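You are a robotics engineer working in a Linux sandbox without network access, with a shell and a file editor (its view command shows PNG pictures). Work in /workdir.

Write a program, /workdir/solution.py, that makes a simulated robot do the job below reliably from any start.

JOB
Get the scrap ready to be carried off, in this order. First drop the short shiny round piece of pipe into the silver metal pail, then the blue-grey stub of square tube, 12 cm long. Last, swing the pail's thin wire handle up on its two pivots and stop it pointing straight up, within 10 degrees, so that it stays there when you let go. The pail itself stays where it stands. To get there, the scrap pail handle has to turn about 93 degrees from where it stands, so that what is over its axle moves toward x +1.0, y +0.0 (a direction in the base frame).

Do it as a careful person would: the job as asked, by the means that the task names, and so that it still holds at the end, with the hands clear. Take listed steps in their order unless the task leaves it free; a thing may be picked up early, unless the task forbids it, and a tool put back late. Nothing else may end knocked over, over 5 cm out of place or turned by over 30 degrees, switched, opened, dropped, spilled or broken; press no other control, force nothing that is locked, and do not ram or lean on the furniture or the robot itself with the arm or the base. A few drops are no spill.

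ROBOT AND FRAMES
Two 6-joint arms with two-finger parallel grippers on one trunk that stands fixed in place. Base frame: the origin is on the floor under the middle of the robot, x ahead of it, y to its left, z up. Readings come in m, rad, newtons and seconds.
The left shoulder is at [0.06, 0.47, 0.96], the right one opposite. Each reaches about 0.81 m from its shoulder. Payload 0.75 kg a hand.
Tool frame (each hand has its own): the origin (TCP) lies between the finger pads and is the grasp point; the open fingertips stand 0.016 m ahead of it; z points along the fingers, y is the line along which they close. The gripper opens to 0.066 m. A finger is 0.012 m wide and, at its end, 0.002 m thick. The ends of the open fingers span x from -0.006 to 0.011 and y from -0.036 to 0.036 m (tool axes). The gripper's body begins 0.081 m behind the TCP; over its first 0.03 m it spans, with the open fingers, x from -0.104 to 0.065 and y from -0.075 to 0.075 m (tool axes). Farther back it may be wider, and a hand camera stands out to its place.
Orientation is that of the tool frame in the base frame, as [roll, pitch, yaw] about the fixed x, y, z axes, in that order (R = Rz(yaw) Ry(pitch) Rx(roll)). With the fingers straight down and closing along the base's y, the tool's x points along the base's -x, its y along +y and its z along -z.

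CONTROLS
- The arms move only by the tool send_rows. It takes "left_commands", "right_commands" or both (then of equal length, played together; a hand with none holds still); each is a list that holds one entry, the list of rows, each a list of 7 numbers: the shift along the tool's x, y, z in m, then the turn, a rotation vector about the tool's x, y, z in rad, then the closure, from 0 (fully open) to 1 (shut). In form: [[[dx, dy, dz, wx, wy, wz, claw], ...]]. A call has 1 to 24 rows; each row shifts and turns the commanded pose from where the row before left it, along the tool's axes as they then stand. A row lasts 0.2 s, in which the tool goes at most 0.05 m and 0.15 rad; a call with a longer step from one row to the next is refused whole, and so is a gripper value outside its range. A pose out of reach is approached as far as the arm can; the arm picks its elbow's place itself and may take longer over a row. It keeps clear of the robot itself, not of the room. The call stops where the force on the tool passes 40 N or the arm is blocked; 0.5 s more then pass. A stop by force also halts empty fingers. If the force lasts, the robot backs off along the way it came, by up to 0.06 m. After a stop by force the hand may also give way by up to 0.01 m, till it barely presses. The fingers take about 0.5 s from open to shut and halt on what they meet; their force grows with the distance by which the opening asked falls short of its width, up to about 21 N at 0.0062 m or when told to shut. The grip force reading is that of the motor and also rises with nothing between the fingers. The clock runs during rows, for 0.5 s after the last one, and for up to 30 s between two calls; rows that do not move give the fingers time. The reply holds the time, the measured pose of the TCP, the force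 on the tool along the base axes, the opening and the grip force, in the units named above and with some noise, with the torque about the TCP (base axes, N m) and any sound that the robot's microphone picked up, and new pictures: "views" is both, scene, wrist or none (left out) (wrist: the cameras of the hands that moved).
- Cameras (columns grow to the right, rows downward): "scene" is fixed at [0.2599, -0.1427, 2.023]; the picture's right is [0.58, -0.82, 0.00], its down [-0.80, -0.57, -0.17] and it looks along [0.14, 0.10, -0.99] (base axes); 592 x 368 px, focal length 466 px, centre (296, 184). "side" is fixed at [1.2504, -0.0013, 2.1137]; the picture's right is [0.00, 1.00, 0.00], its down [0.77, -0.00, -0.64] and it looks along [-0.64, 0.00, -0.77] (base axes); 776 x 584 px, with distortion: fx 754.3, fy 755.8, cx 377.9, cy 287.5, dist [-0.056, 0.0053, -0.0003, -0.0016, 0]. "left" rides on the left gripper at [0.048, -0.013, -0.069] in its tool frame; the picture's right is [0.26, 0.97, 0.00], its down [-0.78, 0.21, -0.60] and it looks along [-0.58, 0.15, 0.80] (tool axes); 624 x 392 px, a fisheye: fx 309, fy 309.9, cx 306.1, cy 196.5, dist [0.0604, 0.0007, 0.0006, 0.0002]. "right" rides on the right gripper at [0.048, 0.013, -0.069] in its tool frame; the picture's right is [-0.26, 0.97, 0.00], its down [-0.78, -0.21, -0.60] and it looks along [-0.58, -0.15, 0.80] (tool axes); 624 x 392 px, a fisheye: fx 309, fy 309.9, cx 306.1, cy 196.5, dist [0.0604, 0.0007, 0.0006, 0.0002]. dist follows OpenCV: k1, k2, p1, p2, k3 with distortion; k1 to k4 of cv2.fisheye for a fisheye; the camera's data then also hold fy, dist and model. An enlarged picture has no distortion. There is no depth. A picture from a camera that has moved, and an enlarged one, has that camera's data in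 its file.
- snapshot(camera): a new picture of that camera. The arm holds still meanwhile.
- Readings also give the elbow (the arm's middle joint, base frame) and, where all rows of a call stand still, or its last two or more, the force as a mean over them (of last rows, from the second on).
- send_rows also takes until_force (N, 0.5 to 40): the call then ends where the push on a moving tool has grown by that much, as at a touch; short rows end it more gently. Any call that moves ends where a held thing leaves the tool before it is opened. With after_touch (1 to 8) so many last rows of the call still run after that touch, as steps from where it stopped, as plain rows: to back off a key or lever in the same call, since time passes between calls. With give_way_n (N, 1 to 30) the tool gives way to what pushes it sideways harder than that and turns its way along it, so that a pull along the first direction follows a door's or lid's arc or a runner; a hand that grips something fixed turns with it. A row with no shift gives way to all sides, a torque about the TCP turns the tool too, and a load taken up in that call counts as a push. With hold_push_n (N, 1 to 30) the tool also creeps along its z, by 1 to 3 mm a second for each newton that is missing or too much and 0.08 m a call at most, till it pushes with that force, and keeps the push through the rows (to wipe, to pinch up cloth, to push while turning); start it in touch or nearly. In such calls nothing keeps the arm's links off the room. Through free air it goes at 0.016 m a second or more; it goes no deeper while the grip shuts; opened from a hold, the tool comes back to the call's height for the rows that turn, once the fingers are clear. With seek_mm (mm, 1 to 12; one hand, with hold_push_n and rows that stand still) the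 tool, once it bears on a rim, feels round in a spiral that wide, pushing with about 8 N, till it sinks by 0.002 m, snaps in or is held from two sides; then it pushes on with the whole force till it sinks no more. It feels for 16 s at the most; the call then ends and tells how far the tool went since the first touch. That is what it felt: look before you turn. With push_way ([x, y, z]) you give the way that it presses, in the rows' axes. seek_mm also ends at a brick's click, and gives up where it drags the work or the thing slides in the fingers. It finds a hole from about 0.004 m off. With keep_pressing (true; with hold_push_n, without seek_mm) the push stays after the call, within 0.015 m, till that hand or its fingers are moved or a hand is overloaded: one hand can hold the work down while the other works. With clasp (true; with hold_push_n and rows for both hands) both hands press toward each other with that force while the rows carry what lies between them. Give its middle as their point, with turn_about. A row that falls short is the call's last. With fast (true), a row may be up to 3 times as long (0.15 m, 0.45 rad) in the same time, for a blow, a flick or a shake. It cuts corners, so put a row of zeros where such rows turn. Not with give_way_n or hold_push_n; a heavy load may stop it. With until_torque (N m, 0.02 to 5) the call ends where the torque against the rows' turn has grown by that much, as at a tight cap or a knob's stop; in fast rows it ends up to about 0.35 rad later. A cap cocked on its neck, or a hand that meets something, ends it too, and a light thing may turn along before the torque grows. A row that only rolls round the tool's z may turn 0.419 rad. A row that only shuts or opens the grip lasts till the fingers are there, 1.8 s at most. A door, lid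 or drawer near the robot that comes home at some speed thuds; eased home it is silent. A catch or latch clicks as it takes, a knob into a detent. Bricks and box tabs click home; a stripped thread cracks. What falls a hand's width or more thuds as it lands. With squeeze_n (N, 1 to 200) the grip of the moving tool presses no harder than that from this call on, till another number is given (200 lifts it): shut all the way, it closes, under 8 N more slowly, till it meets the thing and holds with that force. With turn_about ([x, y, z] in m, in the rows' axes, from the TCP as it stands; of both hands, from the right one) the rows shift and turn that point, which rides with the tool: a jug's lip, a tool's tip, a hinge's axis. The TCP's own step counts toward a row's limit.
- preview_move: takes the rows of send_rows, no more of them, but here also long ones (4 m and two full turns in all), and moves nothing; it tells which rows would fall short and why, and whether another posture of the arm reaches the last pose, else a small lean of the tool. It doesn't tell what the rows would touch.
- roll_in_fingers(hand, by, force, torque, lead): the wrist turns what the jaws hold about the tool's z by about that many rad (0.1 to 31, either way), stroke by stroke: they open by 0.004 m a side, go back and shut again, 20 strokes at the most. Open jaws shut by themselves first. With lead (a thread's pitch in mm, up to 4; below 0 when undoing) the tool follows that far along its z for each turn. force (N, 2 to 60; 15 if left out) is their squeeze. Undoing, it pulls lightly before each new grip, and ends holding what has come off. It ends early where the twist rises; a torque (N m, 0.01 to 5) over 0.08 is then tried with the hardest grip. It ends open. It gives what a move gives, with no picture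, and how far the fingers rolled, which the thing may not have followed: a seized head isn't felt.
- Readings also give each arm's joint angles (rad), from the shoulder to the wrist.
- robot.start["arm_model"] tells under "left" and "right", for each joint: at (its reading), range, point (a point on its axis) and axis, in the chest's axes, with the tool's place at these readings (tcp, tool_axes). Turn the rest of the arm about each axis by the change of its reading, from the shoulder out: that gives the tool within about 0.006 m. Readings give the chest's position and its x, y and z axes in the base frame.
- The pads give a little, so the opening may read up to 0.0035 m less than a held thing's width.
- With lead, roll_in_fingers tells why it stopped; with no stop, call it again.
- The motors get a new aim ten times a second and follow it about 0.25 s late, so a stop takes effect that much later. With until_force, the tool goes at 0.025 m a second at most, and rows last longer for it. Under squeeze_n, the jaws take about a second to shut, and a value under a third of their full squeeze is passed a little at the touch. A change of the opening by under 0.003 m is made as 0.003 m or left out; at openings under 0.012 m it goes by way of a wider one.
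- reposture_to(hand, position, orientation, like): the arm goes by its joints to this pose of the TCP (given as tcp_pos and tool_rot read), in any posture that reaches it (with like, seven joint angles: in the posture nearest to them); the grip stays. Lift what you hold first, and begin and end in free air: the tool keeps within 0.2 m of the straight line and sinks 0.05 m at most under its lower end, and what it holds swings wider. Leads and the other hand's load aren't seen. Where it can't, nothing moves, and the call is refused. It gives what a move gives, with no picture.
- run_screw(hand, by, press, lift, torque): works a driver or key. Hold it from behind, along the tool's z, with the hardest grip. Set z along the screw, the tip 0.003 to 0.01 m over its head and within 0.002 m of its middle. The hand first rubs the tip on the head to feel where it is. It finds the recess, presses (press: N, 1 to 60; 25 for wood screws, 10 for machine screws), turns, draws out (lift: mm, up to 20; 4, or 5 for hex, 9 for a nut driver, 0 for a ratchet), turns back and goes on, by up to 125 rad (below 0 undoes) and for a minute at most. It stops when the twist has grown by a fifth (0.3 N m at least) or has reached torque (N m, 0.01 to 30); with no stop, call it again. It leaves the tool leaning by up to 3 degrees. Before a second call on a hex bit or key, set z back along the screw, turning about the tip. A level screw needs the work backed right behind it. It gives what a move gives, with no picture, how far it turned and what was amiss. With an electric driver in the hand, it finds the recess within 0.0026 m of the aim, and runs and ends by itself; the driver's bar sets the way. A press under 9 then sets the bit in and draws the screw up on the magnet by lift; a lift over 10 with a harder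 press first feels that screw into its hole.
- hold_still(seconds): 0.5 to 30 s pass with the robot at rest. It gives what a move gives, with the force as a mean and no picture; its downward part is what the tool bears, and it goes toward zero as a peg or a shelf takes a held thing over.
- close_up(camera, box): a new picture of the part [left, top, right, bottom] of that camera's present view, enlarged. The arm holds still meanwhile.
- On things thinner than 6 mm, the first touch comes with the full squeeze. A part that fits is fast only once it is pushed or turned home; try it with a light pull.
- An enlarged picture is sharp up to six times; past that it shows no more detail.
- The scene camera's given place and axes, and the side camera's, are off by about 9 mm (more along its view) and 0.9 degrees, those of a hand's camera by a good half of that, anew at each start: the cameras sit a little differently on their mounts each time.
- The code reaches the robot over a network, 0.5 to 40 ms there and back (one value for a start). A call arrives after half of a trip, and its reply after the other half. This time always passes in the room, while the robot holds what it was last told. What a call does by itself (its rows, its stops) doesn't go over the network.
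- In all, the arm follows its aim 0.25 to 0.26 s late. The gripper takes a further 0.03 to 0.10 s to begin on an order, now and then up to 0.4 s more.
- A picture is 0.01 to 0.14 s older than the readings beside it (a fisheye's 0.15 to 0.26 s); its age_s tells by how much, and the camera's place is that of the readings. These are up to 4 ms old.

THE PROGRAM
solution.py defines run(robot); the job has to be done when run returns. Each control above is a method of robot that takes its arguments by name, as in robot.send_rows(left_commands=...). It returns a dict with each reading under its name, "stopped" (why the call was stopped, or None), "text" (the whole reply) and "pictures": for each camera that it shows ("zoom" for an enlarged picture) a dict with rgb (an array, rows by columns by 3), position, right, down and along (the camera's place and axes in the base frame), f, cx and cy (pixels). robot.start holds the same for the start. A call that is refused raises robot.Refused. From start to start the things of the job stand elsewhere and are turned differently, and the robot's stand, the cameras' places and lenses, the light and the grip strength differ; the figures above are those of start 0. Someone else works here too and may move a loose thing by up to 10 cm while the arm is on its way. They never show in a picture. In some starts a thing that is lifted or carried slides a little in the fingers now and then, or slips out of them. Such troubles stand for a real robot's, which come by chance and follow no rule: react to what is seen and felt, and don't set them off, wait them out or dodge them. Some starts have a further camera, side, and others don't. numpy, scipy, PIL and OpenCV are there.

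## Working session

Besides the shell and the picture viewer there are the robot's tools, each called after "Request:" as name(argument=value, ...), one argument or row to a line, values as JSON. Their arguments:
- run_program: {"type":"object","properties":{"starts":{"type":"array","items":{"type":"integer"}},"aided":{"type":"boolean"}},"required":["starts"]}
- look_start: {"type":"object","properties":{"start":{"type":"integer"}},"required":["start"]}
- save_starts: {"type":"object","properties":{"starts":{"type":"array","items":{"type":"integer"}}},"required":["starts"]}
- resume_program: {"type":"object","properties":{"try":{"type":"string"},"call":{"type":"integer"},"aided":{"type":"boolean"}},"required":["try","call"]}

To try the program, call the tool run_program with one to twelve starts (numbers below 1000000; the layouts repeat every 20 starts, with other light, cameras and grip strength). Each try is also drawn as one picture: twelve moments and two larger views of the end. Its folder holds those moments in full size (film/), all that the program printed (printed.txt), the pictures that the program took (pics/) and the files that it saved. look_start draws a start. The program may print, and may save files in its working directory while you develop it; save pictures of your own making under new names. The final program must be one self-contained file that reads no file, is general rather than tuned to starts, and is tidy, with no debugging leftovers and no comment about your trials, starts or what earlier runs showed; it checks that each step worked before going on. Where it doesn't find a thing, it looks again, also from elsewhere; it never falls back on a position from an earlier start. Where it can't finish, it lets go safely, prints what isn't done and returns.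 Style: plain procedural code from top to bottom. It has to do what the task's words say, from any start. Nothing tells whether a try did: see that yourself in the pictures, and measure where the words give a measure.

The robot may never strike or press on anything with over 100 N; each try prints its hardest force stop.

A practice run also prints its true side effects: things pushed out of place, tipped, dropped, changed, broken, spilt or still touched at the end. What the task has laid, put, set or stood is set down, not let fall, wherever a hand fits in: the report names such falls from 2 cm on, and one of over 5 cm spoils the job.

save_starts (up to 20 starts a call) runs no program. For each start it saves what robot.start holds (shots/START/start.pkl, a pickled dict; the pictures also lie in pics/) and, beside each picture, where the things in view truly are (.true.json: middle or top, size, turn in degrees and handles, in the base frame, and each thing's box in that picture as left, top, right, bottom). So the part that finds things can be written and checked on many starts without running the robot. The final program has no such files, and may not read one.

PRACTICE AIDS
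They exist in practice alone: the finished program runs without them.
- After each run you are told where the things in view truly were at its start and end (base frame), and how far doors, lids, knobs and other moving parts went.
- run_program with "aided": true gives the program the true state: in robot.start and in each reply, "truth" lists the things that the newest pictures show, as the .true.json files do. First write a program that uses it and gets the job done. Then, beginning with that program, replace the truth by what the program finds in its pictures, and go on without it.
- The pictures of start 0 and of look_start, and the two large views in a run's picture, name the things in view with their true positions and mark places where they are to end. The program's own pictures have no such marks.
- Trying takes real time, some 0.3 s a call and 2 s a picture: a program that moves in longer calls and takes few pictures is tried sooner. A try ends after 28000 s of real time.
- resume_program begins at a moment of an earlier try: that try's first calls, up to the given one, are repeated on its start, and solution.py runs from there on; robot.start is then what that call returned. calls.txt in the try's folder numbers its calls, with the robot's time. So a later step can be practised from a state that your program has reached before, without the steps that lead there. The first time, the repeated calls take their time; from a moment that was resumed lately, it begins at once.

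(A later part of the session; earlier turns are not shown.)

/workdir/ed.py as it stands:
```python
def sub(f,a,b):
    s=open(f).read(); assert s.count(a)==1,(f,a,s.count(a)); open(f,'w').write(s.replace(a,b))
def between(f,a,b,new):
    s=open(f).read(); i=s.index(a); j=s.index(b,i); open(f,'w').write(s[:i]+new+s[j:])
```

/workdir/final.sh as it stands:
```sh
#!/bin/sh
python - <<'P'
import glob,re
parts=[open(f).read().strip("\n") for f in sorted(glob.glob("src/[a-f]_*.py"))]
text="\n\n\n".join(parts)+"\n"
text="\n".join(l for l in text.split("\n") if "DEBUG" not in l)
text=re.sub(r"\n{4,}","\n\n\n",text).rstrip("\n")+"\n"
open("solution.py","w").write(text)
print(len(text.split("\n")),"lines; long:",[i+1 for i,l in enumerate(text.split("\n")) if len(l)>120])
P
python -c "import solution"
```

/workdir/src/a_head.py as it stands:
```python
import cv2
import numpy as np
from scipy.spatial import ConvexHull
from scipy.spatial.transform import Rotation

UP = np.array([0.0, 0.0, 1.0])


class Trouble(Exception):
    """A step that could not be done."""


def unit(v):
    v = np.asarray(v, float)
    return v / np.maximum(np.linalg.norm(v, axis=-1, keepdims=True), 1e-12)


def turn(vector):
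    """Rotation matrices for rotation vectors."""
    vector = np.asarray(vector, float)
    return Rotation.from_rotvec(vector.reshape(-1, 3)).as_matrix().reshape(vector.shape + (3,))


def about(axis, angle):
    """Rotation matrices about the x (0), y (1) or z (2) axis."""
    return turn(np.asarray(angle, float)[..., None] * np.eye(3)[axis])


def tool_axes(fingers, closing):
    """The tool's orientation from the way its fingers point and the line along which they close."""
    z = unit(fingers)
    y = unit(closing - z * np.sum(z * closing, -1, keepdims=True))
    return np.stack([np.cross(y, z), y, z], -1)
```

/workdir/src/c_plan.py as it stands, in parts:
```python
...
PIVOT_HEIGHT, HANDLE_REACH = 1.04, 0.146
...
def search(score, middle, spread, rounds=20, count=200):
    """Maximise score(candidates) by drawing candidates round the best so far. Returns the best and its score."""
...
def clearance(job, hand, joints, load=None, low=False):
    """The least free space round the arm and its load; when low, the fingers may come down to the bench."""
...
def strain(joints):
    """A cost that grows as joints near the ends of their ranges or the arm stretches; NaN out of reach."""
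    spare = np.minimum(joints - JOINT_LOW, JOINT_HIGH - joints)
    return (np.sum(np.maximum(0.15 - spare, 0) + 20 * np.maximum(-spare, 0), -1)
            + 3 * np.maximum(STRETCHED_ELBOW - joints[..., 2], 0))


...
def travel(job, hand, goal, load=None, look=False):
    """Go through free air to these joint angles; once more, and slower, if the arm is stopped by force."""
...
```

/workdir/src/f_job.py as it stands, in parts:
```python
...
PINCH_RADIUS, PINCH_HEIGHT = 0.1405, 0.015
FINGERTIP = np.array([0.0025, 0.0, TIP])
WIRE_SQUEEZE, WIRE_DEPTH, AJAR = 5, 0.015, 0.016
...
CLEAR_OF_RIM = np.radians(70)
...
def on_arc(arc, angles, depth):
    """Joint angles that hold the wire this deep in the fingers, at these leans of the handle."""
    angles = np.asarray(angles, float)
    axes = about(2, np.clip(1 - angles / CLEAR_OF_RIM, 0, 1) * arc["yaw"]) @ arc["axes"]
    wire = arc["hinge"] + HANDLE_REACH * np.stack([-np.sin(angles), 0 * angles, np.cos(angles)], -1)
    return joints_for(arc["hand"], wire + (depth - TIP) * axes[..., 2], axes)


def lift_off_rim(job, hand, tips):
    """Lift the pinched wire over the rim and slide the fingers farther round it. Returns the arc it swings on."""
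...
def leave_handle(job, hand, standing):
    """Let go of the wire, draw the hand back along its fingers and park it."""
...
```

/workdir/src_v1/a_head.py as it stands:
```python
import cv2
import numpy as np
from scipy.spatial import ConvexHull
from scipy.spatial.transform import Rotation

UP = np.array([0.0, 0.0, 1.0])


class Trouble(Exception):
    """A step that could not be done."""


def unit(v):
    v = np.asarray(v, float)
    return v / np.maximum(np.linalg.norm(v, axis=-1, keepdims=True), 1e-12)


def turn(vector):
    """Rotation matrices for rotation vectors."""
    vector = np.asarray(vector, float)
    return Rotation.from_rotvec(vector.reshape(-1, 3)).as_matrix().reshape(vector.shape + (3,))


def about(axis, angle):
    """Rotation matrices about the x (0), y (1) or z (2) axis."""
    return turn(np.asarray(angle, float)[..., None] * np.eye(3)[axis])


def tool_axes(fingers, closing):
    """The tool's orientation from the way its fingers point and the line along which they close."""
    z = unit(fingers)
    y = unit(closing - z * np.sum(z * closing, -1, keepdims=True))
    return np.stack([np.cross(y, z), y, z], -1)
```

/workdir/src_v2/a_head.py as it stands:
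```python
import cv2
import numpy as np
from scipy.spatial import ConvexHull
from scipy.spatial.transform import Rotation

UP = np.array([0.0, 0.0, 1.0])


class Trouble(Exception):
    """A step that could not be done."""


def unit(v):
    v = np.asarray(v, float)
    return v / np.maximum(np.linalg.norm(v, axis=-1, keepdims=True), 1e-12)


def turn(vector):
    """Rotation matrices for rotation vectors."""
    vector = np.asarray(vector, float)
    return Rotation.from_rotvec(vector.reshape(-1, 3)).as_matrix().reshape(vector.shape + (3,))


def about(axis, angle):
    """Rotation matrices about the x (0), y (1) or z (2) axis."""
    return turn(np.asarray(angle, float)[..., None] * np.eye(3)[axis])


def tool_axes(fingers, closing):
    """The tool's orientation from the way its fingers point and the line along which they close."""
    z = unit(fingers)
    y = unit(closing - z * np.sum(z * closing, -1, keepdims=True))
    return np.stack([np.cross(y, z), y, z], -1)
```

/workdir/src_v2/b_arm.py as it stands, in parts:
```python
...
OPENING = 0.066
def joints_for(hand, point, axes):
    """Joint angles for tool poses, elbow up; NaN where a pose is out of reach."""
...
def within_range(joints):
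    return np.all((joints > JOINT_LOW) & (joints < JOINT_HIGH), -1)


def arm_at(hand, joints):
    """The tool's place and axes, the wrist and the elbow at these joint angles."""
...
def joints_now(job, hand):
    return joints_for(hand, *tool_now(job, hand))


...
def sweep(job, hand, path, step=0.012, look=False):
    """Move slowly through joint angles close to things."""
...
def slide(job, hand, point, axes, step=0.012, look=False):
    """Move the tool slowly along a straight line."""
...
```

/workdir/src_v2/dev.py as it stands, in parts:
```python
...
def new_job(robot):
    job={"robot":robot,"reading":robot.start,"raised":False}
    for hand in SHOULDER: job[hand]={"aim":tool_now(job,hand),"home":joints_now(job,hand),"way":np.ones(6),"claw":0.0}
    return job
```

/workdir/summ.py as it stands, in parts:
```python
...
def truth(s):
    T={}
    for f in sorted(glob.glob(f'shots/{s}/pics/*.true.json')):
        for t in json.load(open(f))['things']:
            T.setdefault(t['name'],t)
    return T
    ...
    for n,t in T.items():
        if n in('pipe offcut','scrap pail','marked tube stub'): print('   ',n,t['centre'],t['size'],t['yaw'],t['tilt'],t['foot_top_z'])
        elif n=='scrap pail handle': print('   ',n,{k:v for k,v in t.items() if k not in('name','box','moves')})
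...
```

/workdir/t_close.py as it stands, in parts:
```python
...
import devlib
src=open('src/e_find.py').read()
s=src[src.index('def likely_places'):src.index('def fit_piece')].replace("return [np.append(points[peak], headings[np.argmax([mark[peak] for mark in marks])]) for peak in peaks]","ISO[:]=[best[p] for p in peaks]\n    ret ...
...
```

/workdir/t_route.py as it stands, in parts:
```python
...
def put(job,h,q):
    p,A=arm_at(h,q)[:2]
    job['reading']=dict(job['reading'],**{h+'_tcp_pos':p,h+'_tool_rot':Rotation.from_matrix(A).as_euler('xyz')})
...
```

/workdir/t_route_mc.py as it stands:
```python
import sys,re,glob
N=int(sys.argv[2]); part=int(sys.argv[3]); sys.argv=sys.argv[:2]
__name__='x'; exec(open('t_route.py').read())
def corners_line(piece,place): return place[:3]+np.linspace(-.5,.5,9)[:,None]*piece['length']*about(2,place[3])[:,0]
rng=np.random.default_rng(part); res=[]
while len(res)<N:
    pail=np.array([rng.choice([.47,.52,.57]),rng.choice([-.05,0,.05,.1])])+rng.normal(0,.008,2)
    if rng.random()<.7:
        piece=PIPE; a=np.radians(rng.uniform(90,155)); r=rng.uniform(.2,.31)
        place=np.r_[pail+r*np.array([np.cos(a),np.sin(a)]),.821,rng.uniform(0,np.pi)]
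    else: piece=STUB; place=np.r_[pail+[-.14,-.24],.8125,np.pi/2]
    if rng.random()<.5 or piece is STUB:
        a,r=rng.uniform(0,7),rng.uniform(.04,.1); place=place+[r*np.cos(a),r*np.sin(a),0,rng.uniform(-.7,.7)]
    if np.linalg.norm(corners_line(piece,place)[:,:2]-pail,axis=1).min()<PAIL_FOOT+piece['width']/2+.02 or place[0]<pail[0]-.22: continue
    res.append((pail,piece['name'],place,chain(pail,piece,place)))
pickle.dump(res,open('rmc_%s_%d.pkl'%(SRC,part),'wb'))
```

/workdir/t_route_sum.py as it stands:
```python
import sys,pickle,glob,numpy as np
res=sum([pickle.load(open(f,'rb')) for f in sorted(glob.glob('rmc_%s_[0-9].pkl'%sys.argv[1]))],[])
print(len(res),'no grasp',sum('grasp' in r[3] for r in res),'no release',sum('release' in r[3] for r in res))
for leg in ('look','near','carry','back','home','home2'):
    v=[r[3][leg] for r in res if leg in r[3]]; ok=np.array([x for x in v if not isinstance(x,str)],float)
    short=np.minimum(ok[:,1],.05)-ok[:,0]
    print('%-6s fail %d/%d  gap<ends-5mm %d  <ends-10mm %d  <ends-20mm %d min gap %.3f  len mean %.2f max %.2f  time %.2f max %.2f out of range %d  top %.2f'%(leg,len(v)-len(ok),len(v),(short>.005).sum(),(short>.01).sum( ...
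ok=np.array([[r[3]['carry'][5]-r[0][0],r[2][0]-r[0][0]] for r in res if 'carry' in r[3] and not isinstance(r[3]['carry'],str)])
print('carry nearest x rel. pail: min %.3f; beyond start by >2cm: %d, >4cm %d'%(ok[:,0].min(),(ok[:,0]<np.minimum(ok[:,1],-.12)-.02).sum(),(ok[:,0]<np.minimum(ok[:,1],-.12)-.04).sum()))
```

```bash
cd /workdir && cat > t_rv.py <<'E'
import sys
names=sys.argv[1:]; sys.argv=sys.argv[:1]; __name__='x'; exec(open('t_route.py').read())
legs=pickle.load(open('legs.pkl','rb'))
def make(nw=10,rounds=14,count=120,spread=.25,tw=20,hard=0,bendw=.1,n=25):
    def route(job,hand,start,goal,load):
        share = np.linspace(0, 1, int(np.clip(np.abs(goal - start).max() / 0.05*n/25, 6, n)))[:, None]
        line = start + share * (goal - start)
        ends = clearance(job, hand, np.array([start, goal]), load) - 0.003
        wanted = np.minimum(0.05, np.minimum(ends[0] + 0.15 * share[:, 0], ends[1] + 0.15 * (1 - share[:, 0])))
        nearest = min(arm_at(hand, start)[0][0], arm_at(hand, goal)[0][0], job["pail"][0] - 0.12)
        def bent(bends):
            return line + 3 * share * (1 - share) * ((1 - share) * bends[..., None, :6] + share * bends[..., None, 6:])
        def score(bends):
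            ways = bent(bends)
            points = arm_at(hand, ways)[0]
            tight = np.maximum(wanted - clearance(job, hand, ways, load), 0)
            return -(np.linalg.norm(np.diff(points, axis=1), axis=-1).sum(1) + bendw * np.sum(bends**2, 1)
                     + tw * tight.sum(1) + hard*tight.max(1) + nw * np.maximum(nearest - points[..., 0], 0).sum(1)
                     + 0.1 * strain(ways).sum(1))
        return bent(search(score, np.zeros(12), np.full(12, spread), rounds=rounds, count=count)[0])
    return route
V={'old':make(),'nw1':make(nw=1),'nw0':make(nw=0),'long':make(rounds=30,count=200),'nw1long':make(nw=1,rounds=30,count=200),
   'hard':make(nw=2,hard=100),'hardlong':make(nw=2,hard=100,rounds=25,count=160),'hardwide':make(nw=2,hard=100,rounds=25,count=160,spread=.4)}
for name in names:
    f=V[name]; out=[]
    for pail,h,a,b,load,hard in legs:
        job=new_job(R); job['pail']=pail
        for x,y in((a,b),(b,a)):
            t0=time.process_time(); way=f(job,h,x,y,load); dt=time.process_time()-t0
            fine=np.vstack([np.linspace(p,q,4) for p,q in zip(way,way[1:])]); P=arm_at(h,fine)[0]
            out.append((clearance(job,h,fine,load).min(),min(clearance(job,h,np.array([a,b]),load).min(),.05),np.linalg.norm(np.diff(P,axis=0),axis=1).sum(),dt,within_range(fine).all(),min(P[0,0],P[-1,0],pail[0]-.12)-P[:,0].min(),P[:,0].min()-pail[0]))
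    o=np.array(out,float); s=o[:,1]-o[:,0]
    print('%-9s n %d gap<.01: %d short>5mm %d >10mm %d >20mm %d | len %.2f max %.2f | t %.2f | out %d | nearer >1cm %d >3cm %d max %.3f; min x %.3f'%(name,len(o),(o[:,0]<np.minimum(.01,o[:,1]-.006)).sum(),(s>.005).sum(),(s>.01).sum(),(s>.02).sum(),o[:,2].mean(),o[:,2].max(),o[:,3].mean(),(o[:,4]==0).sum(),(o[:,5]>.01).sum(),(o[:,5]>.03).sum(),o[:,5].max(),o[:,6].min()),flush=True)
E
export OMP_NUM_THREADS=1; time (python t_rv.py old nw1 nw0 hard hardlong & python t_rv.py nw1long hardwide; wait)
```

```text
old       n 174 gap<.01: 20 short>5mm 39 >10mm 24 >20mm 15 | len 0.59 max 1.22 | t 0.19 | out 0 | nearer >1cm 1 >3cm 0 max 0.010; min x -0.221
nw1       n 174 gap<.01: 9 short>5mm 22 >10mm 13 >20mm 8 | len 0.56 max 1.21 | t 0.20 | out 0 | nearer >1cm 20 >3cm 10 max 0.089; min x -0.260
nw0       n 174 gap<.01: 9 short>5mm 19 >10mm 11 >20mm 8 | len 0.56 max 1.23 | t 0.20 | out 0 | nearer >1cm 75 >3cm 57 max 0.102; min x -0.299
nw1long   n 174 gap<.01: 4 short>5mm 14 >10mm 5 >20mm 2 | len 0.52 max 1.08 | t 0.70 | out 0 | nearer >1cm 8 >3cm 5 max 0.087; min x -0.252
hard      n 174 gap<.01: 11 short>5mm 25 >10mm 16 >20mm 9 | len 0.57 max 1.24 | t 0.19 | out 0 | nearer >1cm 18 >3cm 11 max 0.091; min x -0.262
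hardwide  n 174 gap<.01: 1 short>5mm 11 >10mm 3 >20mm 0 | len 0.52 max 0.60 | t 0.42 | out 0 | nearer >1cm 4 >3cm 0 max 0.017; min x -0.234
hardlong  n 174 gap<.01: 5 short>5mm 15 >10mm 8 >20mm 5 | len 0.54 max 1.21 | t 0.42 | out 0 | nearer >1cm 12 >3cm 5 max 0.088; min x -0.249
real	3m33.698s
user	6m3.981s
sys	0m42.247s
```

```bash
cd /workdir && python - <<'E'
from ed import between
between('src/c_plan.py','def route(','def travel(','''def route(job, hand, goal, load=None):
    """A smooth way through free air to these joint angles; a load is kept over the bench where that can be."""
    if not within_range(goal):
        raise Trouble("the place is out of the %s arm's reach" % hand)
    start = joints_now(job, hand)
    share = np.linspace(0, 1, int(np.clip(np.abs(goal - start).max() / 0.04, 6, 30)))[:, None]
    line = start + share * (goal - start)
    ends = clearance(job, hand, line[[0, -1]], load) - 0.003
    wanted = np.minimum(0.05, np.minimum(ends[0] + 0.15 * share[:, 0], ends[1] + 0.15 * (1 - share[:, 0])))
    nearest = -np.inf if load is None else min(*arm_at(hand, line[[0, -1]])[0][:, 0], job["pail"][0] - 0.12)

    def bent(bends):
        return line + 3 * share * (1 - share) * ((1 - share) * bends[..., None, :6] + share * bends[..., None, 6:])

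    def tightness(ways):
        return np.maximum(wanted - clearance(job, hand, ways, load), 0)

    def score(bends):
        ways = bent(bends)
        points, tight = arm_at(hand, ways)[0], tightness(ways)
        return -(np.linalg.norm(np.diff(points, axis=1), axis=-1).sum(1) + 0.1 * np.sum(bends**2, 1)
                 + 20 * tight.sum(1) + 100 * tight.max(1) + 2 * np.maximum(nearest - points[..., 0], 0).sum(1)
                 + 0.1 * strain(ways).sum(1))

    found = []
    for spread in (0.4, 0.25, 0.55, 0.7, 0.33):
        found.append(search(score, np.zeros(12), np.full(12, spread), rounds=22, count=150))
        way = bent(max(found, key=lambda pair: pair[1])[0])
        if tightness(way).max() < 0.002 and within_range(way[1:]).all():
            break
    if clearance(job, hand, way, load).min() < min(0.01, ends.min() - 0.003):
        raise Trouble("no free way for the %s arm" % hand)
    return way[1:]


''')
E
export OMP_NUM_THREADS=1 OPENBLAS_NUM_THREADS=1; time (python t_route_mc.py src 150 0 & python t_route_mc.py src 150 1; wait); python t_route_sum.py src
```

```text
300 no grasp 0 no release 0
look   fail 0/300  gap<ends-5mm 0  <ends-10mm 0  <ends-20mm 0 min gap 0.020  len mean 0.35 max 0.52  time 0.37 max 0.44 out of range 0  top 1.16
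near   fail 0/300  gap<ends-5mm 0  <ends-10mm 0  <ends-20mm 0 min gap 0.020  len mean 0.06 max 0.11  time 0.08 max 0.13 out of range 0  top 0.94
carry  fail 0/300  gap<ends-5mm 1  <ends-10mm 0  <ends-20mm 0 min gap -0.006  len mean 0.52 max 0.64  time 0.49 max 0.59 out of range 0  top 1.23
back   fail 0/300  gap<ends-5mm 2  <ends-10mm 0  <ends-20mm 0 min gap -0.006  len mean 0.52 max 0.71  time 0.49 max 0.60 out of range 0  top 1.24
home   fail 0/300  gap<ends-5mm 0  <ends-10mm 0  <ends-20mm 0 min gap 0.049  len mean 0.56 max 0.68  time 0.37 max 0.47 out of range 0  top 1.22
home2  fail 0/300  gap<ends-5mm 0  <ends-10mm 0  <ends-20mm 0 min gap 0.022  len mean 0.38 max 0.54  time 0.37 max 0.47 out of range 0  top 1.16
carry nearest x rel. pail: min -0.229; beyond start by >2cm: 2, >4cm 1
real	6m4.152s
user	10m23.668s
sys	1m6.204s
```

```bash
cd /workdir && cat > t_hplan.py <<'E'
import sys,glob
part=int(sys.argv[1]); sys.argv=sys.argv[:1]; __name__='x'; exec(open('t_route.py').read())
exec(open('src/d_see.py').read()+open('src/e_find.py').read()+open('src/f_job.py').read())
from summ import truth
P=sorted({tuple(truth(s)['scrap pail']['centre'][:2]) for s in range(20)}); print(P) if part==0 else 0
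rng=np.random.default_rng(part); bad=0;n=0; low=[]
def follow(job,hand,path,step=.03,rest=0,look=False,**k):
    if len(path):
        low.append(np.min(np.asarray(path)[...,2])); put(job,hand,path[-1])
def set_jaws(job,hand,w,**k): job[hand]['claw']=1-w/OPENING
for pail0 in P[part::2]:
  for d in ([0,0],[.02,.02],[.02,-.02],[-.02,.02],[-.02,-.02]):
    job=new_job(R); job['pail']=pail=np.array(pail0)+d
    hand="left" if pail[1]>.025 else "right"; stage='';n+=1
    try:
        level=turn(rng.normal(0,.04,3)*[1,1,0]); hinge=np.r_[pail,PIVOT_HEIGHT+rng.normal(0,.008)]
        facing = tool_axes([1, 0, 0], UP if hand == "left" else -UP)
        pose_at=lambda radius:(hinge + level @ ([-radius, 0, PINCH_HEIGHT] - facing @ FINGERTIP), level @ facing)
        stage='face'; travel(job,hand,joints_for(hand,*pose_at(.255)))
        stage='in'
        for r in(.185,.16,.1405): slide(job,hand,*pose_at(r))
        stage='lift'; arc=lift_off_rim(job,hand,np.array([-.1405,0,.015]))
        mid=joints_now(job,hand)
        stage='swing'; job['raised']=True; sweep(job,hand,on_arc(arc,np.linspace(CLEAR_OF_RIM,-.1,12),WIRE_DEPTH))
        stage='leave'; leave_handle(job,hand,True)
        stage='regrip'; travel(job, hand, on_arc(arc, .15, -0.07)); slide(job, hand, *arm_at(hand, on_arc(arc, .15, WIRE_DEPTH))[:2])
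        stage='tip'; put(job,hand,mid); job[hand]['claw']=1; leave_handle(job,hand,False)
    except Trouble as t: bad+=1; print(pail0,d,hand,stage,t)
print(n,'cases',bad,'bad; least elbow %.2f'%min(low))
E
export OMP_NUM_THREADS=1; time (python t_hplan.py 0 & python t_hplan.py 1; wait)
```

```text
15 cases 0 bad; least elbow 0.89
[(0.47, 0.0), (0.47, 0.1), (0.52, -0.05), (0.52, 0.05), (0.52, 0.1), (0.57, -0.05), (0.57, 0.05)]
20 cases 0 bad; least elbow 0.63
real	0m34.153s
user	0m51.944s
sys	0m6.493s
```

```bash
cd /workdir && ./final.sh
```

```text
1005 lines; long: []
```

Request:
run_program(
  starts=[116,119,128,129,130,131,132,133,134,135,136,139],
)

```text
start 116: the program ran to its end; ended at 113 s after 54 calls; force stops 0; side effects: none; picture: runs/025_start116/film.png
truly, at the start (base frame, m): pipe offcut middle [0.378, 0.157, 0.821], turned 130.0 degrees; scrap pail middle [0.52, -0.05, 0.93], turned -90.0 degrees; marked tube stub middle [0.38, -0.29, 0.812], turned -90.0 degrees; scrap pail handle middle [0.427, -0.05, 1.035], turned to 93.0 degrees (shut 93.0, open -93.0); lid middle [0.45, 0.57, 0.919], turned -90.0 degrees; paint brush middle [0.32, 0.55, 0.808], turned -88.0 degrees; primer tin middle [0.45, 0.57, 0.858], turned -90.0 degrees; rag middle [0.442, 0.356, 0.804], its own corners [[0.317, 0.447, 0.802], [0.353, 0.231, 0.804], [0.568, 0.269, 0.803], [0.534, 0.479, 0.803]], 100% lying open
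truly, at the end (base frame, m): pipe offcut middle [0.55, -0.099, 0.825], turned 124.0 degrees; scrap pail middle [0.518, -0.048, 0.93], turned -89.0 degrees; marked tube stub middle [0.524, -0.041, 0.816], turned -178.0 degrees; scrap pail handle middle [0.522, -0.048, 1.133], turned to -2.6 degrees (shut 93.0, open -93.0); lid middle [0.45, 0.57, 0.919], turned -90.0 degrees; paint brush middle [0.32, 0.55, 0.808], turned -88.0 degrees; primer tin middle [0.45, 0.57, 0.858], turned -90.0 degrees; rag middle [0.442, 0.356, 0.804], its own corners [[0.317, 0.447, 0.802], [0.353, 0.231, 0.804], [0.568, 0.269, 0.803], [0.534, 0.479, 0.803]], 100% lying open
truly, parts that move: scrap pail handle turns from 93 (shut) to -93 (open) degrees: 93 at the start, -2.6 to 93 on the way, -2.6 at the end
done: drop the pipe into the pail
done: drop the tube stub into the pail
done: stand the handle upright

start 119: the program ran to its end; ended at 110 s after 52 calls; force stops 0; side effects: none; picture: runs/025_start119/film.png
truly, at the start (base frame, m): pipe offcut middle [0.339, 0.161, 0.821], turned -83.0 degrees; scrap pail middle [0.52, 0.05, 0.93], turned -90.0 degrees; marked tube stub middle [0.38, -0.19, 0.812], turned -90.0 degrees; scrap pail handle middle [0.427, 0.05, 1.035], turned to 93.0 degrees (shut 93.0, open -93.0); lid middle [0.45, 0.67, 0.919], turned -90.0 degrees; rag middle [0.442, 0.456, 0.804], its own corners [[0.317, 0.547, 0.802], [0.353, 0.331, 0.804], [0.568, 0.369, 0.803], [0.534, 0.579, 0.803]], 100% lying open; paint brush middle [0.32, 0.65, 0.808], turned -88.0 degrees; primer tin middle [0.45, 0.67, 0.858], turned -90.0 degrees
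truly, at the end (base frame, m): pipe offcut middle [0.566, 0.009, 0.825], turned -42.0 degrees; scrap pail middle [0.52, 0.05, 0.93], turned -90.0 degrees; marked tube stub middle [0.537, 0.079, 0.816], turned -124.0 degrees; scrap pail handle middle [0.52, 0.05, 1.133], turned to -0.1 degrees (shut 93.0, open -93.0); lid middle [0.45, 0.67, 0.919], turned -90.0 degrees; rag middle [0.442, 0.456, 0.804], its own corners [[0.317, 0.547, 0.802], [0.353, 0.331, 0.804], [0.568, 0.369, 0.803], [0.534, 0.579, 0.803]], 100% lying open; paint brush middle [0.32, 0.65, 0.808], turned -88.0 degrees; primer tin middle [0.45, 0.67, 0.858], turned -90.0 degrees
truly, parts that move: scrap pail handle turns from 93 (shut) to -93 (open) degrees: 93 at the start, -0.1 to 93 on the way, -0.1 at the end
done: drop the pipe into the pail
done: drop the tube stub into the pail
done: stand the handle upright

start 128: the program ran to its end; ended at 109 s after 53 calls; force stops 0; side effects: none; picture: runs/025_start128/film.png
truly, at the start (base frame, m): pipe offcut middle [0.455, 0.22, 0.821], turned -17.0 degrees; scrap pail middle [0.47, 0.0, 0.93], turned -90.0 degrees; marked tube stub middle [0.33, -0.24, 0.812], turned -90.0 degrees; scrap pail handle middle [0.377, 0.0, 1.035], turned to 93.0 degrees (shut 93.0, open -93.0); lid middle [0.4, 0.62, 0.919], turned -90.0 degrees; primer tin middle [0.4, 0.62, 0.858], turned -90.0 degrees; rag middle [0.392, 0.406, 0.804], its own corners [[0.267, 0.497, 0.802], [0.303, 0.281, 0.804], [0.518, 0.319, 0.803], [0.484, 0.529, 0.803]], 100% lying open; paint brush middle [0.27, 0.6, 0.808], turned -88.0 degrees; wire brush middle [0.56, 0.6, 0.82], turned -87.0 degrees
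truly, at the end (base frame, m): pipe offcut middle [0.5, -0.05, 0.825], turned -46.0 degrees; scrap pail middle [0.471, 0.001, 0.93], turned -90.0 degrees; marked tube stub middle [0.476, 0.031, 0.816], turned -151.0 degrees; scrap pail handle middle [0.47, 0.001, 1.133], turned to 0.6 degrees (shut 93.0, open -93.0); lid middle [0.4, 0.62, 0.919], turned -90.0 degrees; primer tin middle [0.4, 0.62, 0.858], turned -90.0 degrees; paint brush middle [0.27, 0.6, 0.808], turned -88.0 degrees; rag middle [0.392, 0.406, 0.804], its own corners [[0.267, 0.497, 0.802], [0.303, 0.281, 0.804], [0.518, 0.319, 0.803], [0.484, 0.529, 0.803]], 100% lying open; wire brush middle [0.56, 0.6, 0.82], turned -87.0 degrees
truly, parts that move: scrap pail handle turns from 93 (shut) to -93 (open) degrees: 93 at the start, 0.6 to 93 on the way, 0.6 at the end
done: drop the pipe into the pail
done: drop the tube stub into the pail
done: stand the handle upright

start 129: the program ran to its end; ended at 110 s after 53 calls; force stops 0; side effects: none; picture: runs/025_start129/film.png
truly, at the start (base frame, m): pipe offcut middle [0.522, 0.267, 0.821], turned 40.0 degrees; scrap pail middle [0.52, 0.05, 0.93], turned -90.0 degrees; marked tube stub middle [0.38, -0.19, 0.812], turned -90.0 degrees; scrap pail handle middle [0.427, 0.05, 1.035], turned to 93.0 degrees (shut 93.0, open -93.0); lid middle [0.45, 0.67, 0.919], turned -90.0 degrees; rag middle [0.442, 0.456, 0.804], its own corners [[0.317, 0.547, 0.802], [0.353, 0.331, 0.804], [0.568, 0.369, 0.803], [0.534, 0.579, 0.803]], 100% lying open; paint brush middle [0.32, 0.65, 0.808], turned -88.0 degrees; primer tin middle [0.45, 0.67, 0.858], turned -90.0 degrees
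truly, at the end (base frame, m): pipe offcut middle [0.546, -0.003, 0.825], turned 149.0 degrees; scrap pail middle [0.52, 0.049, 0.93], turned -90.0 degrees; marked tube stub middle [0.57, 0.048, 0.837], turned 98.0 degrees; scrap pail handle middle [0.52, 0.049, 1.133], turned to 0.1 degrees (shut 93.0, open -93.0); lid middle [0.45, 0.67, 0.919], turned -90.0 degrees; rag middle [0.442, 0.456, 0.804], its own corners [[0.317, 0.547, 0.802], [0.353, 0.331, 0.804], [0.568, 0.369, 0.803], [0.534, 0.579, 0.803]], 100% lying open; paint brush middle [0.32, 0.65, 0.808], turned -88.0 degrees; primer tin middle [0.45, 0.67, 0.858], turned -90.0 degrees
truly, parts that move: scrap pail handle turns from 93 (shut) to -93 (open) degrees: 93 at the start, 0.1 to 93 on the way, 0.1 at the end
done: drop the pipe into the pail
done: drop the tube stub into the pail
done: stand the handle upright

start 130: the program ran to its end; ended at 110 s after 51 calls; force stops 0; side effects: none; picture: runs/025_start130/film.png
truly, at the start (base frame, m): pipe offcut middle [0.398, 0.237, 0.821], turned -24.0 degrees; scrap pail middle [0.47, 0.0, 0.93], turned -90.0 degrees; marked tube stub middle [0.33, -0.24, 0.812], turned -90.0 degrees; scrap pail handle middle [0.377, 0.0, 1.035], turned to 93.0 degrees (shut 93.0, open -93.0); lid middle [0.4, 0.62, 0.919], turned -90.0 degrees; primer tin middle [0.4, 0.62, 0.858], turned -90.0 degrees; rag middle [0.392, 0.406, 0.804], its own corners [[0.267, 0.497, 0.802], [0.303, 0.281, 0.804], [0.518, 0.319, 0.803], [0.484, 0.529, 0.803]], 100% lying open; paint brush middle [0.27, 0.6, 0.808], turned -88.0 degrees; wire brush middle [0.56, 0.6, 0.82], turned -87.0 degrees
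truly, at the end (base frame, m): pipe offcut middle [0.499, -0.052, 0.825], turned -50.0 degrees; scrap pail middle [0.469, 0.0, 0.93], turned -89.0 degrees; marked tube stub middle [0.495, 0.029, 0.819], turned -123.0 degrees; scrap pail handle middle [0.467, 0.0, 1.133], turned to 1.5 degrees (shut 93.0, open -93.0); lid middle [0.4, 0.62, 0.919], turned -90.0 degrees; primer tin middle [0.4, 0.62, 0.858], turned -90.0 degrees; paint brush middle [0.27, 0.6, 0.808], turned -88.0 degrees; rag middle [0.392, 0.406, 0.804], its own corners [[0.267, 0.497, 0.802], [0.303, 0.281, 0.804], [0.518, 0.319, 0.803], [0.484, 0.529, 0.803]], 100% lying open; wire brush middle [0.56, 0.6, 0.82], turned -87.0 degrees
truly, parts that move: scrap pail handle turns from 93 (shut) to -93 (open) degrees: 93 at the start, 1.5 to 93 on the way, 1.5 at the end
done: drop the pipe into the pail
done: drop the tube stub into the pail
done: stand the handle upright

start 131: the program ran to its end; ended at 114 s after 55 calls; force stops 0; side effects: none; picture: runs/025_start131/film.png
truly, at the start (base frame, m): pipe offcut middle [0.403, 0.148, 0.821], turned -132.0 degrees; scrap pail middle [0.52, -0.05, 0.93], turned -90.0 degrees; marked tube stub middle [0.38, -0.29, 0.812], turned -90.0 degrees; scrap pail handle middle [0.427, -0.05, 1.035], turned to 93.0 degrees (shut 93.0, open -93.0); lid middle [0.45, 0.57, 0.919], turned -90.0 degrees; paint brush middle [0.32, 0.55, 0.808], turned -88.0 degrees; primer tin middle [0.45, 0.57, 0.858], turned -90.0 degrees; rag middle [0.442, 0.356, 0.804], its own corners [[0.317, 0.447, 0.802], [0.353, 0.231, 0.804], [0.568, 0.269, 0.803], [0.534, 0.479, 0.803]], 100% lying open
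truly, at the end (base frame, m): pipe offcut middle [0.523, -0.064, 0.842], turned 27.0 degrees; scrap pail middle [0.52, -0.049, 0.93], turned -90.0 degrees; marked tube stub middle [0.575, -0.036, 0.816], turned -91.0 degrees; scrap pail handle middle [0.518, -0.049, 1.133], turned to 1.2 degrees (shut 93.0, open -93.0); lid middle [0.45, 0.57, 0.919], turned -90.0 degrees; paint brush middle [0.32, 0.55, 0.808], turned -88.0 degrees; primer tin middle [0.45, 0.57, 0.858], turned -90.0 degrees; rag middle [0.442, 0.356, 0.804], its own corners [[0.317, 0.447, 0.802], [0.353, 0.231, 0.804], [0.568, 0.269, 0.803], [0.534, 0.479, 0.803]], 100% lying open
truly, parts that move: scrap pail handle turns from 93 (shut) to -93 (open) degrees: 93 at the start, 1.2 to 93 on the way, 1.2 at the end
done: drop the pipe into the pail
done: drop the tube stub into the pail
done: stand the handle upright

start 132: the program ran to its end; ended at 112 s after 53 calls; force stops 0; side effects: none; picture: runs/025_start132/film.png
truly, at the start (base frame, m): pipe offcut middle [0.437, 0.223, 0.821], turned 81.0 degrees; scrap pail middle [0.47, 0.0, 0.93], turned -90.0 degrees; marked tube stub middle [0.33, -0.24, 0.812], turned -90.0 degrees; scrap pail handle middle [0.377, 0.0, 1.035], turned to 93.0 degrees (shut 93.0, open -93.0); lid middle [0.4, 0.62, 0.919], turned -90.0 degrees; primer tin middle [0.4, 0.62, 0.858], turned -90.0 degrees; rag middle [0.392, 0.406, 0.804], its own corners [[0.267, 0.497, 0.802], [0.303, 0.281, 0.804], [0.518, 0.319, 0.803], [0.484, 0.529, 0.803]], 100% lying open; paint brush middle [0.27, 0.6, 0.808], turned -88.0 degrees; wire brush middle [0.56, 0.6, 0.82], turned -87.0 degrees
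truly, at the end (base frame, m): pipe offcut middle [0.445, -0.018, 0.842], turned -144.0 degrees; scrap pail middle [0.47, 0.001, 0.93], turned -90.0 degrees; marked tube stub middle [0.493, -0.017, 0.816], turned -48.0 degrees; scrap pail handle middle [0.47, 0.001, 1.133], turned to -0.1 degrees (shut 93.0, open -93.0); lid middle [0.4, 0.62, 0.919], turned -90.0 degrees; primer tin middle [0.4, 0.62, 0.858], turned -90.0 degrees; paint brush middle [0.27, 0.6, 0.808], turned -88.0 degrees; rag middle [0.392, 0.406, 0.804], its own corners [[0.267, 0.497, 0.802], [0.303, 0.281, 0.804], [0.518, 0.319, 0.803], [0.484, 0.529, 0.803]], 100% lying open; wire brush middle [0.56, 0.6, 0.82], turned -87.0 degrees
truly, parts that move: scrap pail handle turns from 93 (shut) to -93 (open) degrees: 93 at the start, -0.1 to 93 on the way, -0.1 at the end
done: drop the pipe into the pail
done: drop the tube stub into the pail
done: stand the handle upright

start 133: the program ran to its end; ended at 112 s after 54 calls; force stops 0; side effects: none; picture: runs/025_start133/film.png
truly, at the start (base frame, m): pipe offcut middle [0.377, 0.124, 0.821], turned 4.0 degrees; scrap pail middle [0.57, -0.05, 0.93], turned -90.0 degrees; marked tube stub middle [0.43, -0.29, 0.812], turned -90.0 degrees; scrap pail handle middle [0.477, -0.05, 1.035], turned to 93.0 degrees (shut 93.0, open -93.0); lid middle [0.5, 0.57, 0.919], turned -90.0 degrees; paint brush middle [0.37, 0.55, 0.808], turned -88.0 degrees; primer tin middle [0.5, 0.57, 0.858], turned -90.0 degrees; rag middle [0.492, 0.356, 0.804], its own corners [[0.367, 0.447, 0.802], [0.403, 0.231, 0.804], [0.618, 0.269, 0.803], [0.584, 0.479, 0.803]], 100% lying open
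truly, at the end (base frame, m): pipe offcut middle [0.544, -0.016, 0.842], turned 106.0 degrees; scrap pail middle [0.57, -0.05, 0.93], turned -89.0 degrees; marked tube stub middle [0.6, -0.062, 0.816], turned -129.0 degrees; scrap pail handle middle [0.568, -0.05, 1.133], turned to 1.3 degrees (shut 93.0, open -93.0); lid middle [0.5, 0.57, 0.919], turned -90.0 degrees; paint brush middle [0.37, 0.55, 0.808], turned -88.0 degrees; primer tin middle [0.5, 0.57, 0.858], turned -90.0 degrees; rag middle [0.492, 0.356, 0.804], its own corners [[0.367, 0.447, 0.802], [0.403, 0.231, 0.804], [0.618, 0.269, 0.803], [0.584, 0.479, 0.803]], 100% lying open
truly, parts that move: scrap pail handle turns from 93 (shut) to -93 (open) degrees: 93 at the start, 1.3 to 93 on the way, 1.3 at the end
done: drop the pipe into the pail
done: drop the tube stub into the pail
done: stand the handle upright

start 134: the program ran to its end; ended at 119 s after 56 calls; force stops 0; side effects: none; picture: runs/025_start134/film.png
truly, at the start (base frame, m): pipe offcut middle [0.535, 0.247, 0.821], turned 106.0 degrees; scrap pail middle [0.57, 0.05, 0.93], turned -90.0 degrees; marked tube stub middle [0.43, -0.19, 0.812], turned -90.0 degrees; scrap pail handle middle [0.477, 0.05, 1.035], turned to 93.0 degrees (shut 93.0, open -93.0); lid middle [0.5, 0.67, 0.919], turned -90.0 degrees; paint brush middle [0.37, 0.65, 0.808], turned -88.0 degrees; rag middle [0.492, 0.456, 0.804], its own corners [[0.367, 0.547, 0.802], [0.403, 0.331, 0.804], [0.618, 0.369, 0.803], [0.584, 0.579, 0.803]], 100% lying open; primer tin middle [0.5, 0.67, 0.858], turned -90.0 degrees
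truly, at the end (base frame, m): pipe offcut middle [0.589, 0.105, 0.825], turned 32.0 degrees; scrap pail middle [0.57, 0.049, 0.93], turned -90.0 degrees; marked tube stub middle [0.61, 0.039, 0.816], turned -135.0 degrees; scrap pail handle middle [0.569, 0.05, 1.133], turned to 0.3 degrees (shut 93.0, open -93.0); rag middle [0.492, 0.456, 0.804], its own corners [[0.367, 0.547, 0.802], [0.403, 0.331, 0.804], [0.618, 0.369, 0.803], [0.584, 0.579, 0.803]], 100% lying open
truly, parts that move: scrap pail handle turns from 93 (shut) to -93 (open) degrees: 93 at the start, 0.3 to 93 on the way, 0.3 at the end
done: drop the pipe into the pail
done: drop the tube stub into the pail
done: stand the handle upright

start 135: the program ran to its end; ended at 160 s after 75 calls; force stops 0; side effects: none; picture: runs/025_start135/film.png
truly, at the start (base frame, m): pipe offcut middle [0.346, 0.294, 0.821], turned -13.0 degrees; scrap pail middle [0.47, 0.1, 0.93], turned -90.0 degrees; marked tube stub middle [0.33, -0.14, 0.812], turned -90.0 degrees; scrap pail handle middle [0.377, 0.1, 1.035], turned to 93.0 degrees (shut 93.0, open -93.0); lid middle [0.4, 0.72, 0.919], turned -90.0 degrees; rag middle [0.392, 0.506, 0.804], its own corners [[0.267, 0.597, 0.802], [0.303, 0.381, 0.804], [0.518, 0.419, 0.803], [0.484, 0.629, 0.803]], 100% lying open; primer tin middle [0.4, 0.72, 0.858], turned -90.0 degrees; paint brush middle [0.27, 0.7, 0.808], turned -88.0 degrees; flat tube offcut middle [0.543, -0.546, 0.805], turned -155.0 degrees
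truly, at the end (base frame, m): pipe offcut middle [0.425, 0.046, 0.825], turned -41.0 degrees; scrap pail middle [0.47, 0.1, 0.93], turned -90.0 degrees; marked tube stub middle [0.495, 0.129, 0.816], turned -140.0 degrees; scrap pail handle middle [0.468, 0.1, 1.133], turned to 1.2 degrees (shut 93.0, open -93.0); lid middle [0.4, 0.72, 0.919], turned -90.0 degrees; rag middle [0.392, 0.506, 0.804], its own corners [[0.267, 0.597, 0.802], [0.303, 0.381, 0.804], [0.518, 0.419, 0.803], [0.484, 0.629, 0.803]], 100% lying open; primer tin middle [0.4, 0.72, 0.858], turned -90.0 degrees; paint brush middle [0.27, 0.7, 0.808], turned -88.0 degrees; flat tube offcut middle [0.543, -0.546, 0.805], turned -155.0 degrees
truly, parts that move: scrap pail handle turns from 93 (shut) to -93 (open) degrees: 93 at the start, 1.2 to 93 on the way, 1.2 at the end
pipe: the left arm stopped: stopped in row 5 (left hand): the held thing left the tool; the commanded pose is now the measured one
pipe: the left arm stopped: stopped in row 5 (left hand): the held thing left the tool; the commanded pose is now the measured one
done: drop the pipe into the pail
done: drop the tube stub into the pail
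done: stand the handle upright

start 136: the program ran to its end; ended at 113 s after 56 calls; force stops 0; side effects: none; picture: runs/025_start136/film.png
truly, at the start (base frame, m): pipe offcut middle [0.378, 0.157, 0.821], turned 130.0 degrees; scrap pail middle [0.52, -0.05, 0.93], turned -90.0 degrees; marked tube stub middle [0.38, -0.29, 0.812], turned -90.0 degrees; scrap pail handle middle [0.427, -0.05, 1.035], turned to 93.0 degrees (shut 93.0, open -93.0); lid middle [0.45, 0.57, 0.919], turned -90.0 degrees; paint brush middle [0.32, 0.55, 0.808], turned -88.0 degrees; primer tin middle [0.45, 0.57, 0.858], turned -90.0 degrees; rag middle [0.442, 0.356, 0.804], its own corners [[0.317, 0.447, 0.802], [0.353, 0.231, 0.804], [0.568, 0.269, 0.803], [0.534, 0.479, 0.803]], 100% lying open
truly, at the end (base frame, m): pipe offcut middle [0.53, -0.103, 0.825], turned 150.0 degrees; scrap pail middle [0.516, -0.048, 0.93], turned -88.0 degrees; marked tube stub middle [0.545, -0.022, 0.816], turned -84.0 degrees; scrap pail handle middle [0.513, -0.048, 1.133], turned to 1.6 degrees (shut 93.0, open -93.0); lid middle [0.45, 0.57, 0.919], turned -90.0 degrees; paint brush middle [0.32, 0.55, 0.808], turned -88.0 degrees; primer tin middle [0.45, 0.57, 0.858], turned -90.0 degrees; rag middle [0.442, 0.356, 0.804], its own corners [[0.317, 0.447, 0.802], [0.353, 0.231, 0.804], [0.568, 0.269, 0.803], [0.534, 0.479, 0.803]], 100% lying open
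truly, parts that move: scrap pail handle turns from 93 (shut) to -93 (open) degrees: 93 at the start, -4.8 to 93 on the way, 1.6 at the end
done: drop the pipe into the pail
done: drop the tube stub into the pail
done: stand the handle upright

start 139: the program ran to its end; ended at 159 s after 78 calls; force stops 0; side effects: none; picture: runs/025_start139/film.png
truly, at the start (base frame, m): pipe offcut middle [0.339, 0.161, 0.821], turned -83.0 degrees; scrap pail middle [0.52, 0.05, 0.93], turned -90.0 degrees; marked tube stub middle [0.38, -0.19, 0.812], turned -90.0 degrees; scrap pail handle middle [0.427, 0.05, 1.035], turned to 93.0 degrees (shut 93.0, open -93.0); lid middle [0.45, 0.67, 0.919], turned -90.0 degrees; rag middle [0.442, 0.456, 0.804], its own corners [[0.317, 0.547, 0.802], [0.353, 0.331, 0.804], [0.568, 0.369, 0.803], [0.534, 0.579, 0.803]], 100% lying open; paint brush middle [0.32, 0.65, 0.808], turned -88.0 degrees; primer tin middle [0.45, 0.67, 0.858], turned -90.0 degrees
truly, at the end (base frame, m): pipe offcut middle [0.546, -0.005, 0.825], turned -15.0 degrees; scrap pail middle [0.521, 0.049, 0.93], turned -90.0 degrees; marked tube stub middle [0.536, 0.082, 0.816], turned -96.0 degrees; scrap pail handle middle [0.521, 0.049, 1.133], turned to -0.6 degrees (shut 93.0, open -93.0); lid middle [0.45, 0.67, 0.919], turned -90.0 degrees; rag middle [0.442, 0.456, 0.804], its own corners [[0.317, 0.547, 0.802], [0.353, 0.331, 0.804], [0.568, 0.369, 0.803], [0.534, 0.579, 0.803]], 100% lying open; paint brush middle [0.32, 0.65, 0.808], turned -88.0 degrees; primer tin middle [0.45, 0.67, 0.858], turned -90.0 degrees
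truly, parts that move: scrap pail handle turns from 93 (shut) to -93 (open) degrees: 93 at the start, -0.6 to 93 on the way, -0.6 at the end
done: drop the pipe into the pail
tube stub: the right arm stopped: stopped in row 6 (right hand): the held thing left the tool; the commanded pose is now the measured one
tube stub: the right arm stopped: stopped in row 6 (right hand): the held thing left the tool; the commanded pose is now the measured one
done: drop the tube stub into the pail
done: stand the handle upright
```

View /workdir/runs/025_start135/film.png

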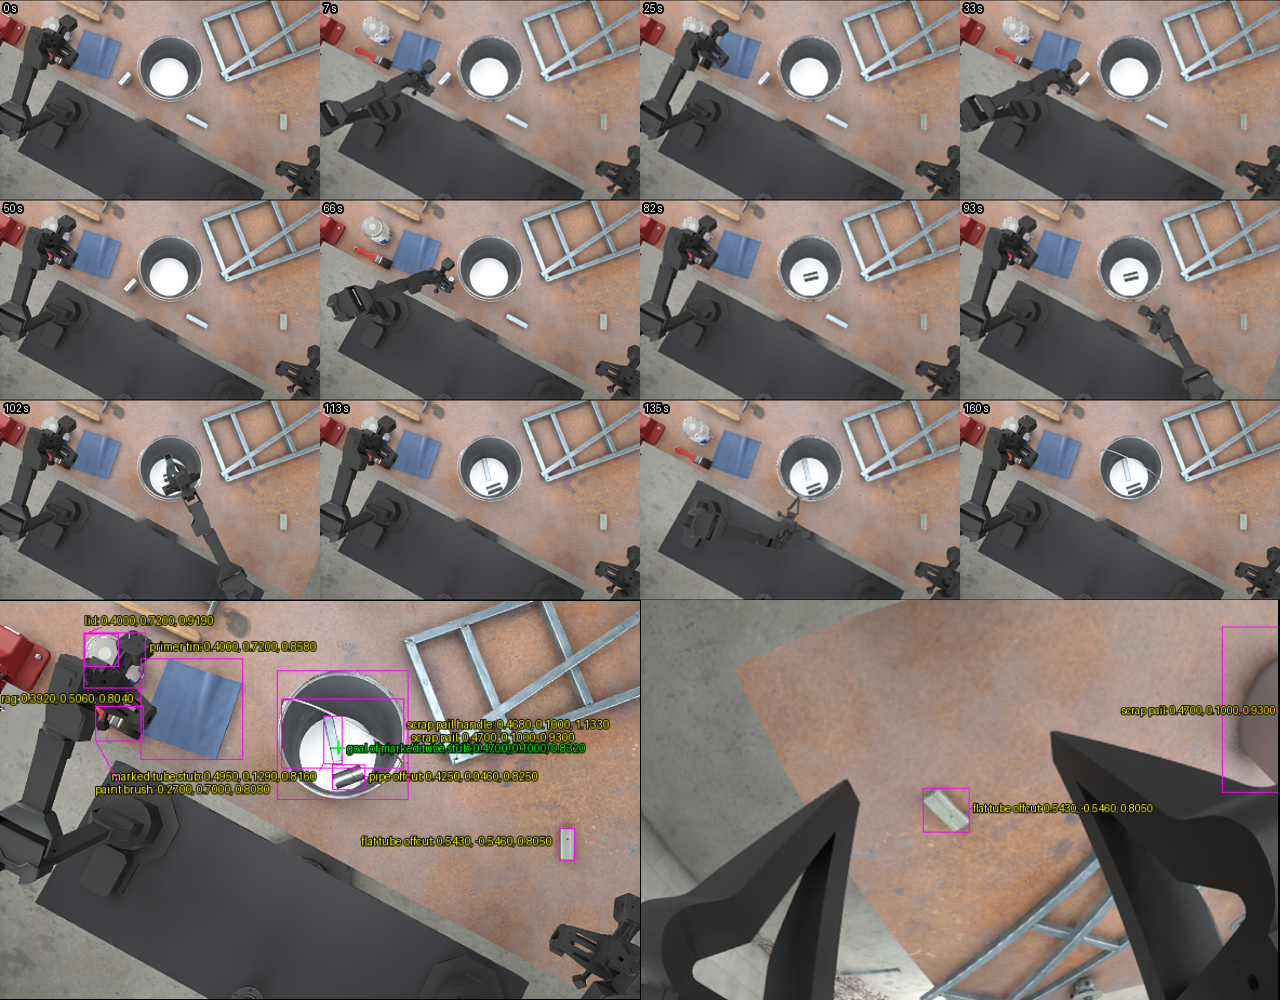

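```bash
cd /workdir && cp solution.py solution_good1.py && head -24 runs/025_start135/calls.txt | tr '\n' ';'; echo; sed -n 14,50p runs/025_start139/calls.txt | tr '\n' ';'
```

```text
1 0.2 s snapshot;2 0.4 s close_up;3 0.6 s snapshot;4 6.8 s send_rows;5 8.4 s send_rows;6 10.7 s send_rows;7 13.1 s send_rows;8 14.8 s send_rows;9 16.9 s send_rows;10 17.8 s send_rows;11 19.8 s send_rows;12 25.4 s send_rows;13 26.7 s send_rows;14 26.8 s close_up;15 26.9 s snapshot;16 33.0 s send_rows;17 35.3 s send_rows;18 37.7 s send_rows;19 39.6 s send_rows;20 41.7 s send_rows;21 42.6 s send_rows;22 44.5 s send_rows;23 49.9 s send_rows;24 50.0 s close_up;
14 24.3 s send_rows;15 26.0 s send_rows;16 31.7 s send_rows;17 32.4 s send_rows;18 32.4 s close_up;19 32.6 s close_up;20 32.8 s snapshot;21 38.8 s send_rows;22 40.8 s send_rows;23 43.0 s send_rows;24 44.7 s send_rows;25 46.2 s send_rows;26 46.3 s snapshot;27 49.2 s send_rows;28 50.1 s send_rows;29 52.1 s send_rows;30 57.3 s send_rows;31 57.3 s close_up;32 57.5 s snapshot;33 63.4 s send_rows;34 65.4 s send_rows;35 67.7 s send_rows;36 69.5 s send_rows;37 71.0 s send_rows;38 71.0 s snapshot;39 73.6 s send_rows;40 74.5 s send_rows;41 76.5 s send_rows;42 81.4 s send_rows;43 81.5 s close_up;44 81.6 s snapshot;45 87.9 s send_rows;46 88.6 s send_rows;47 90.6 s send_rows;48 92.8 s send_rows;49 94.5 s send_rows;50 96.0 s send_rows;
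```

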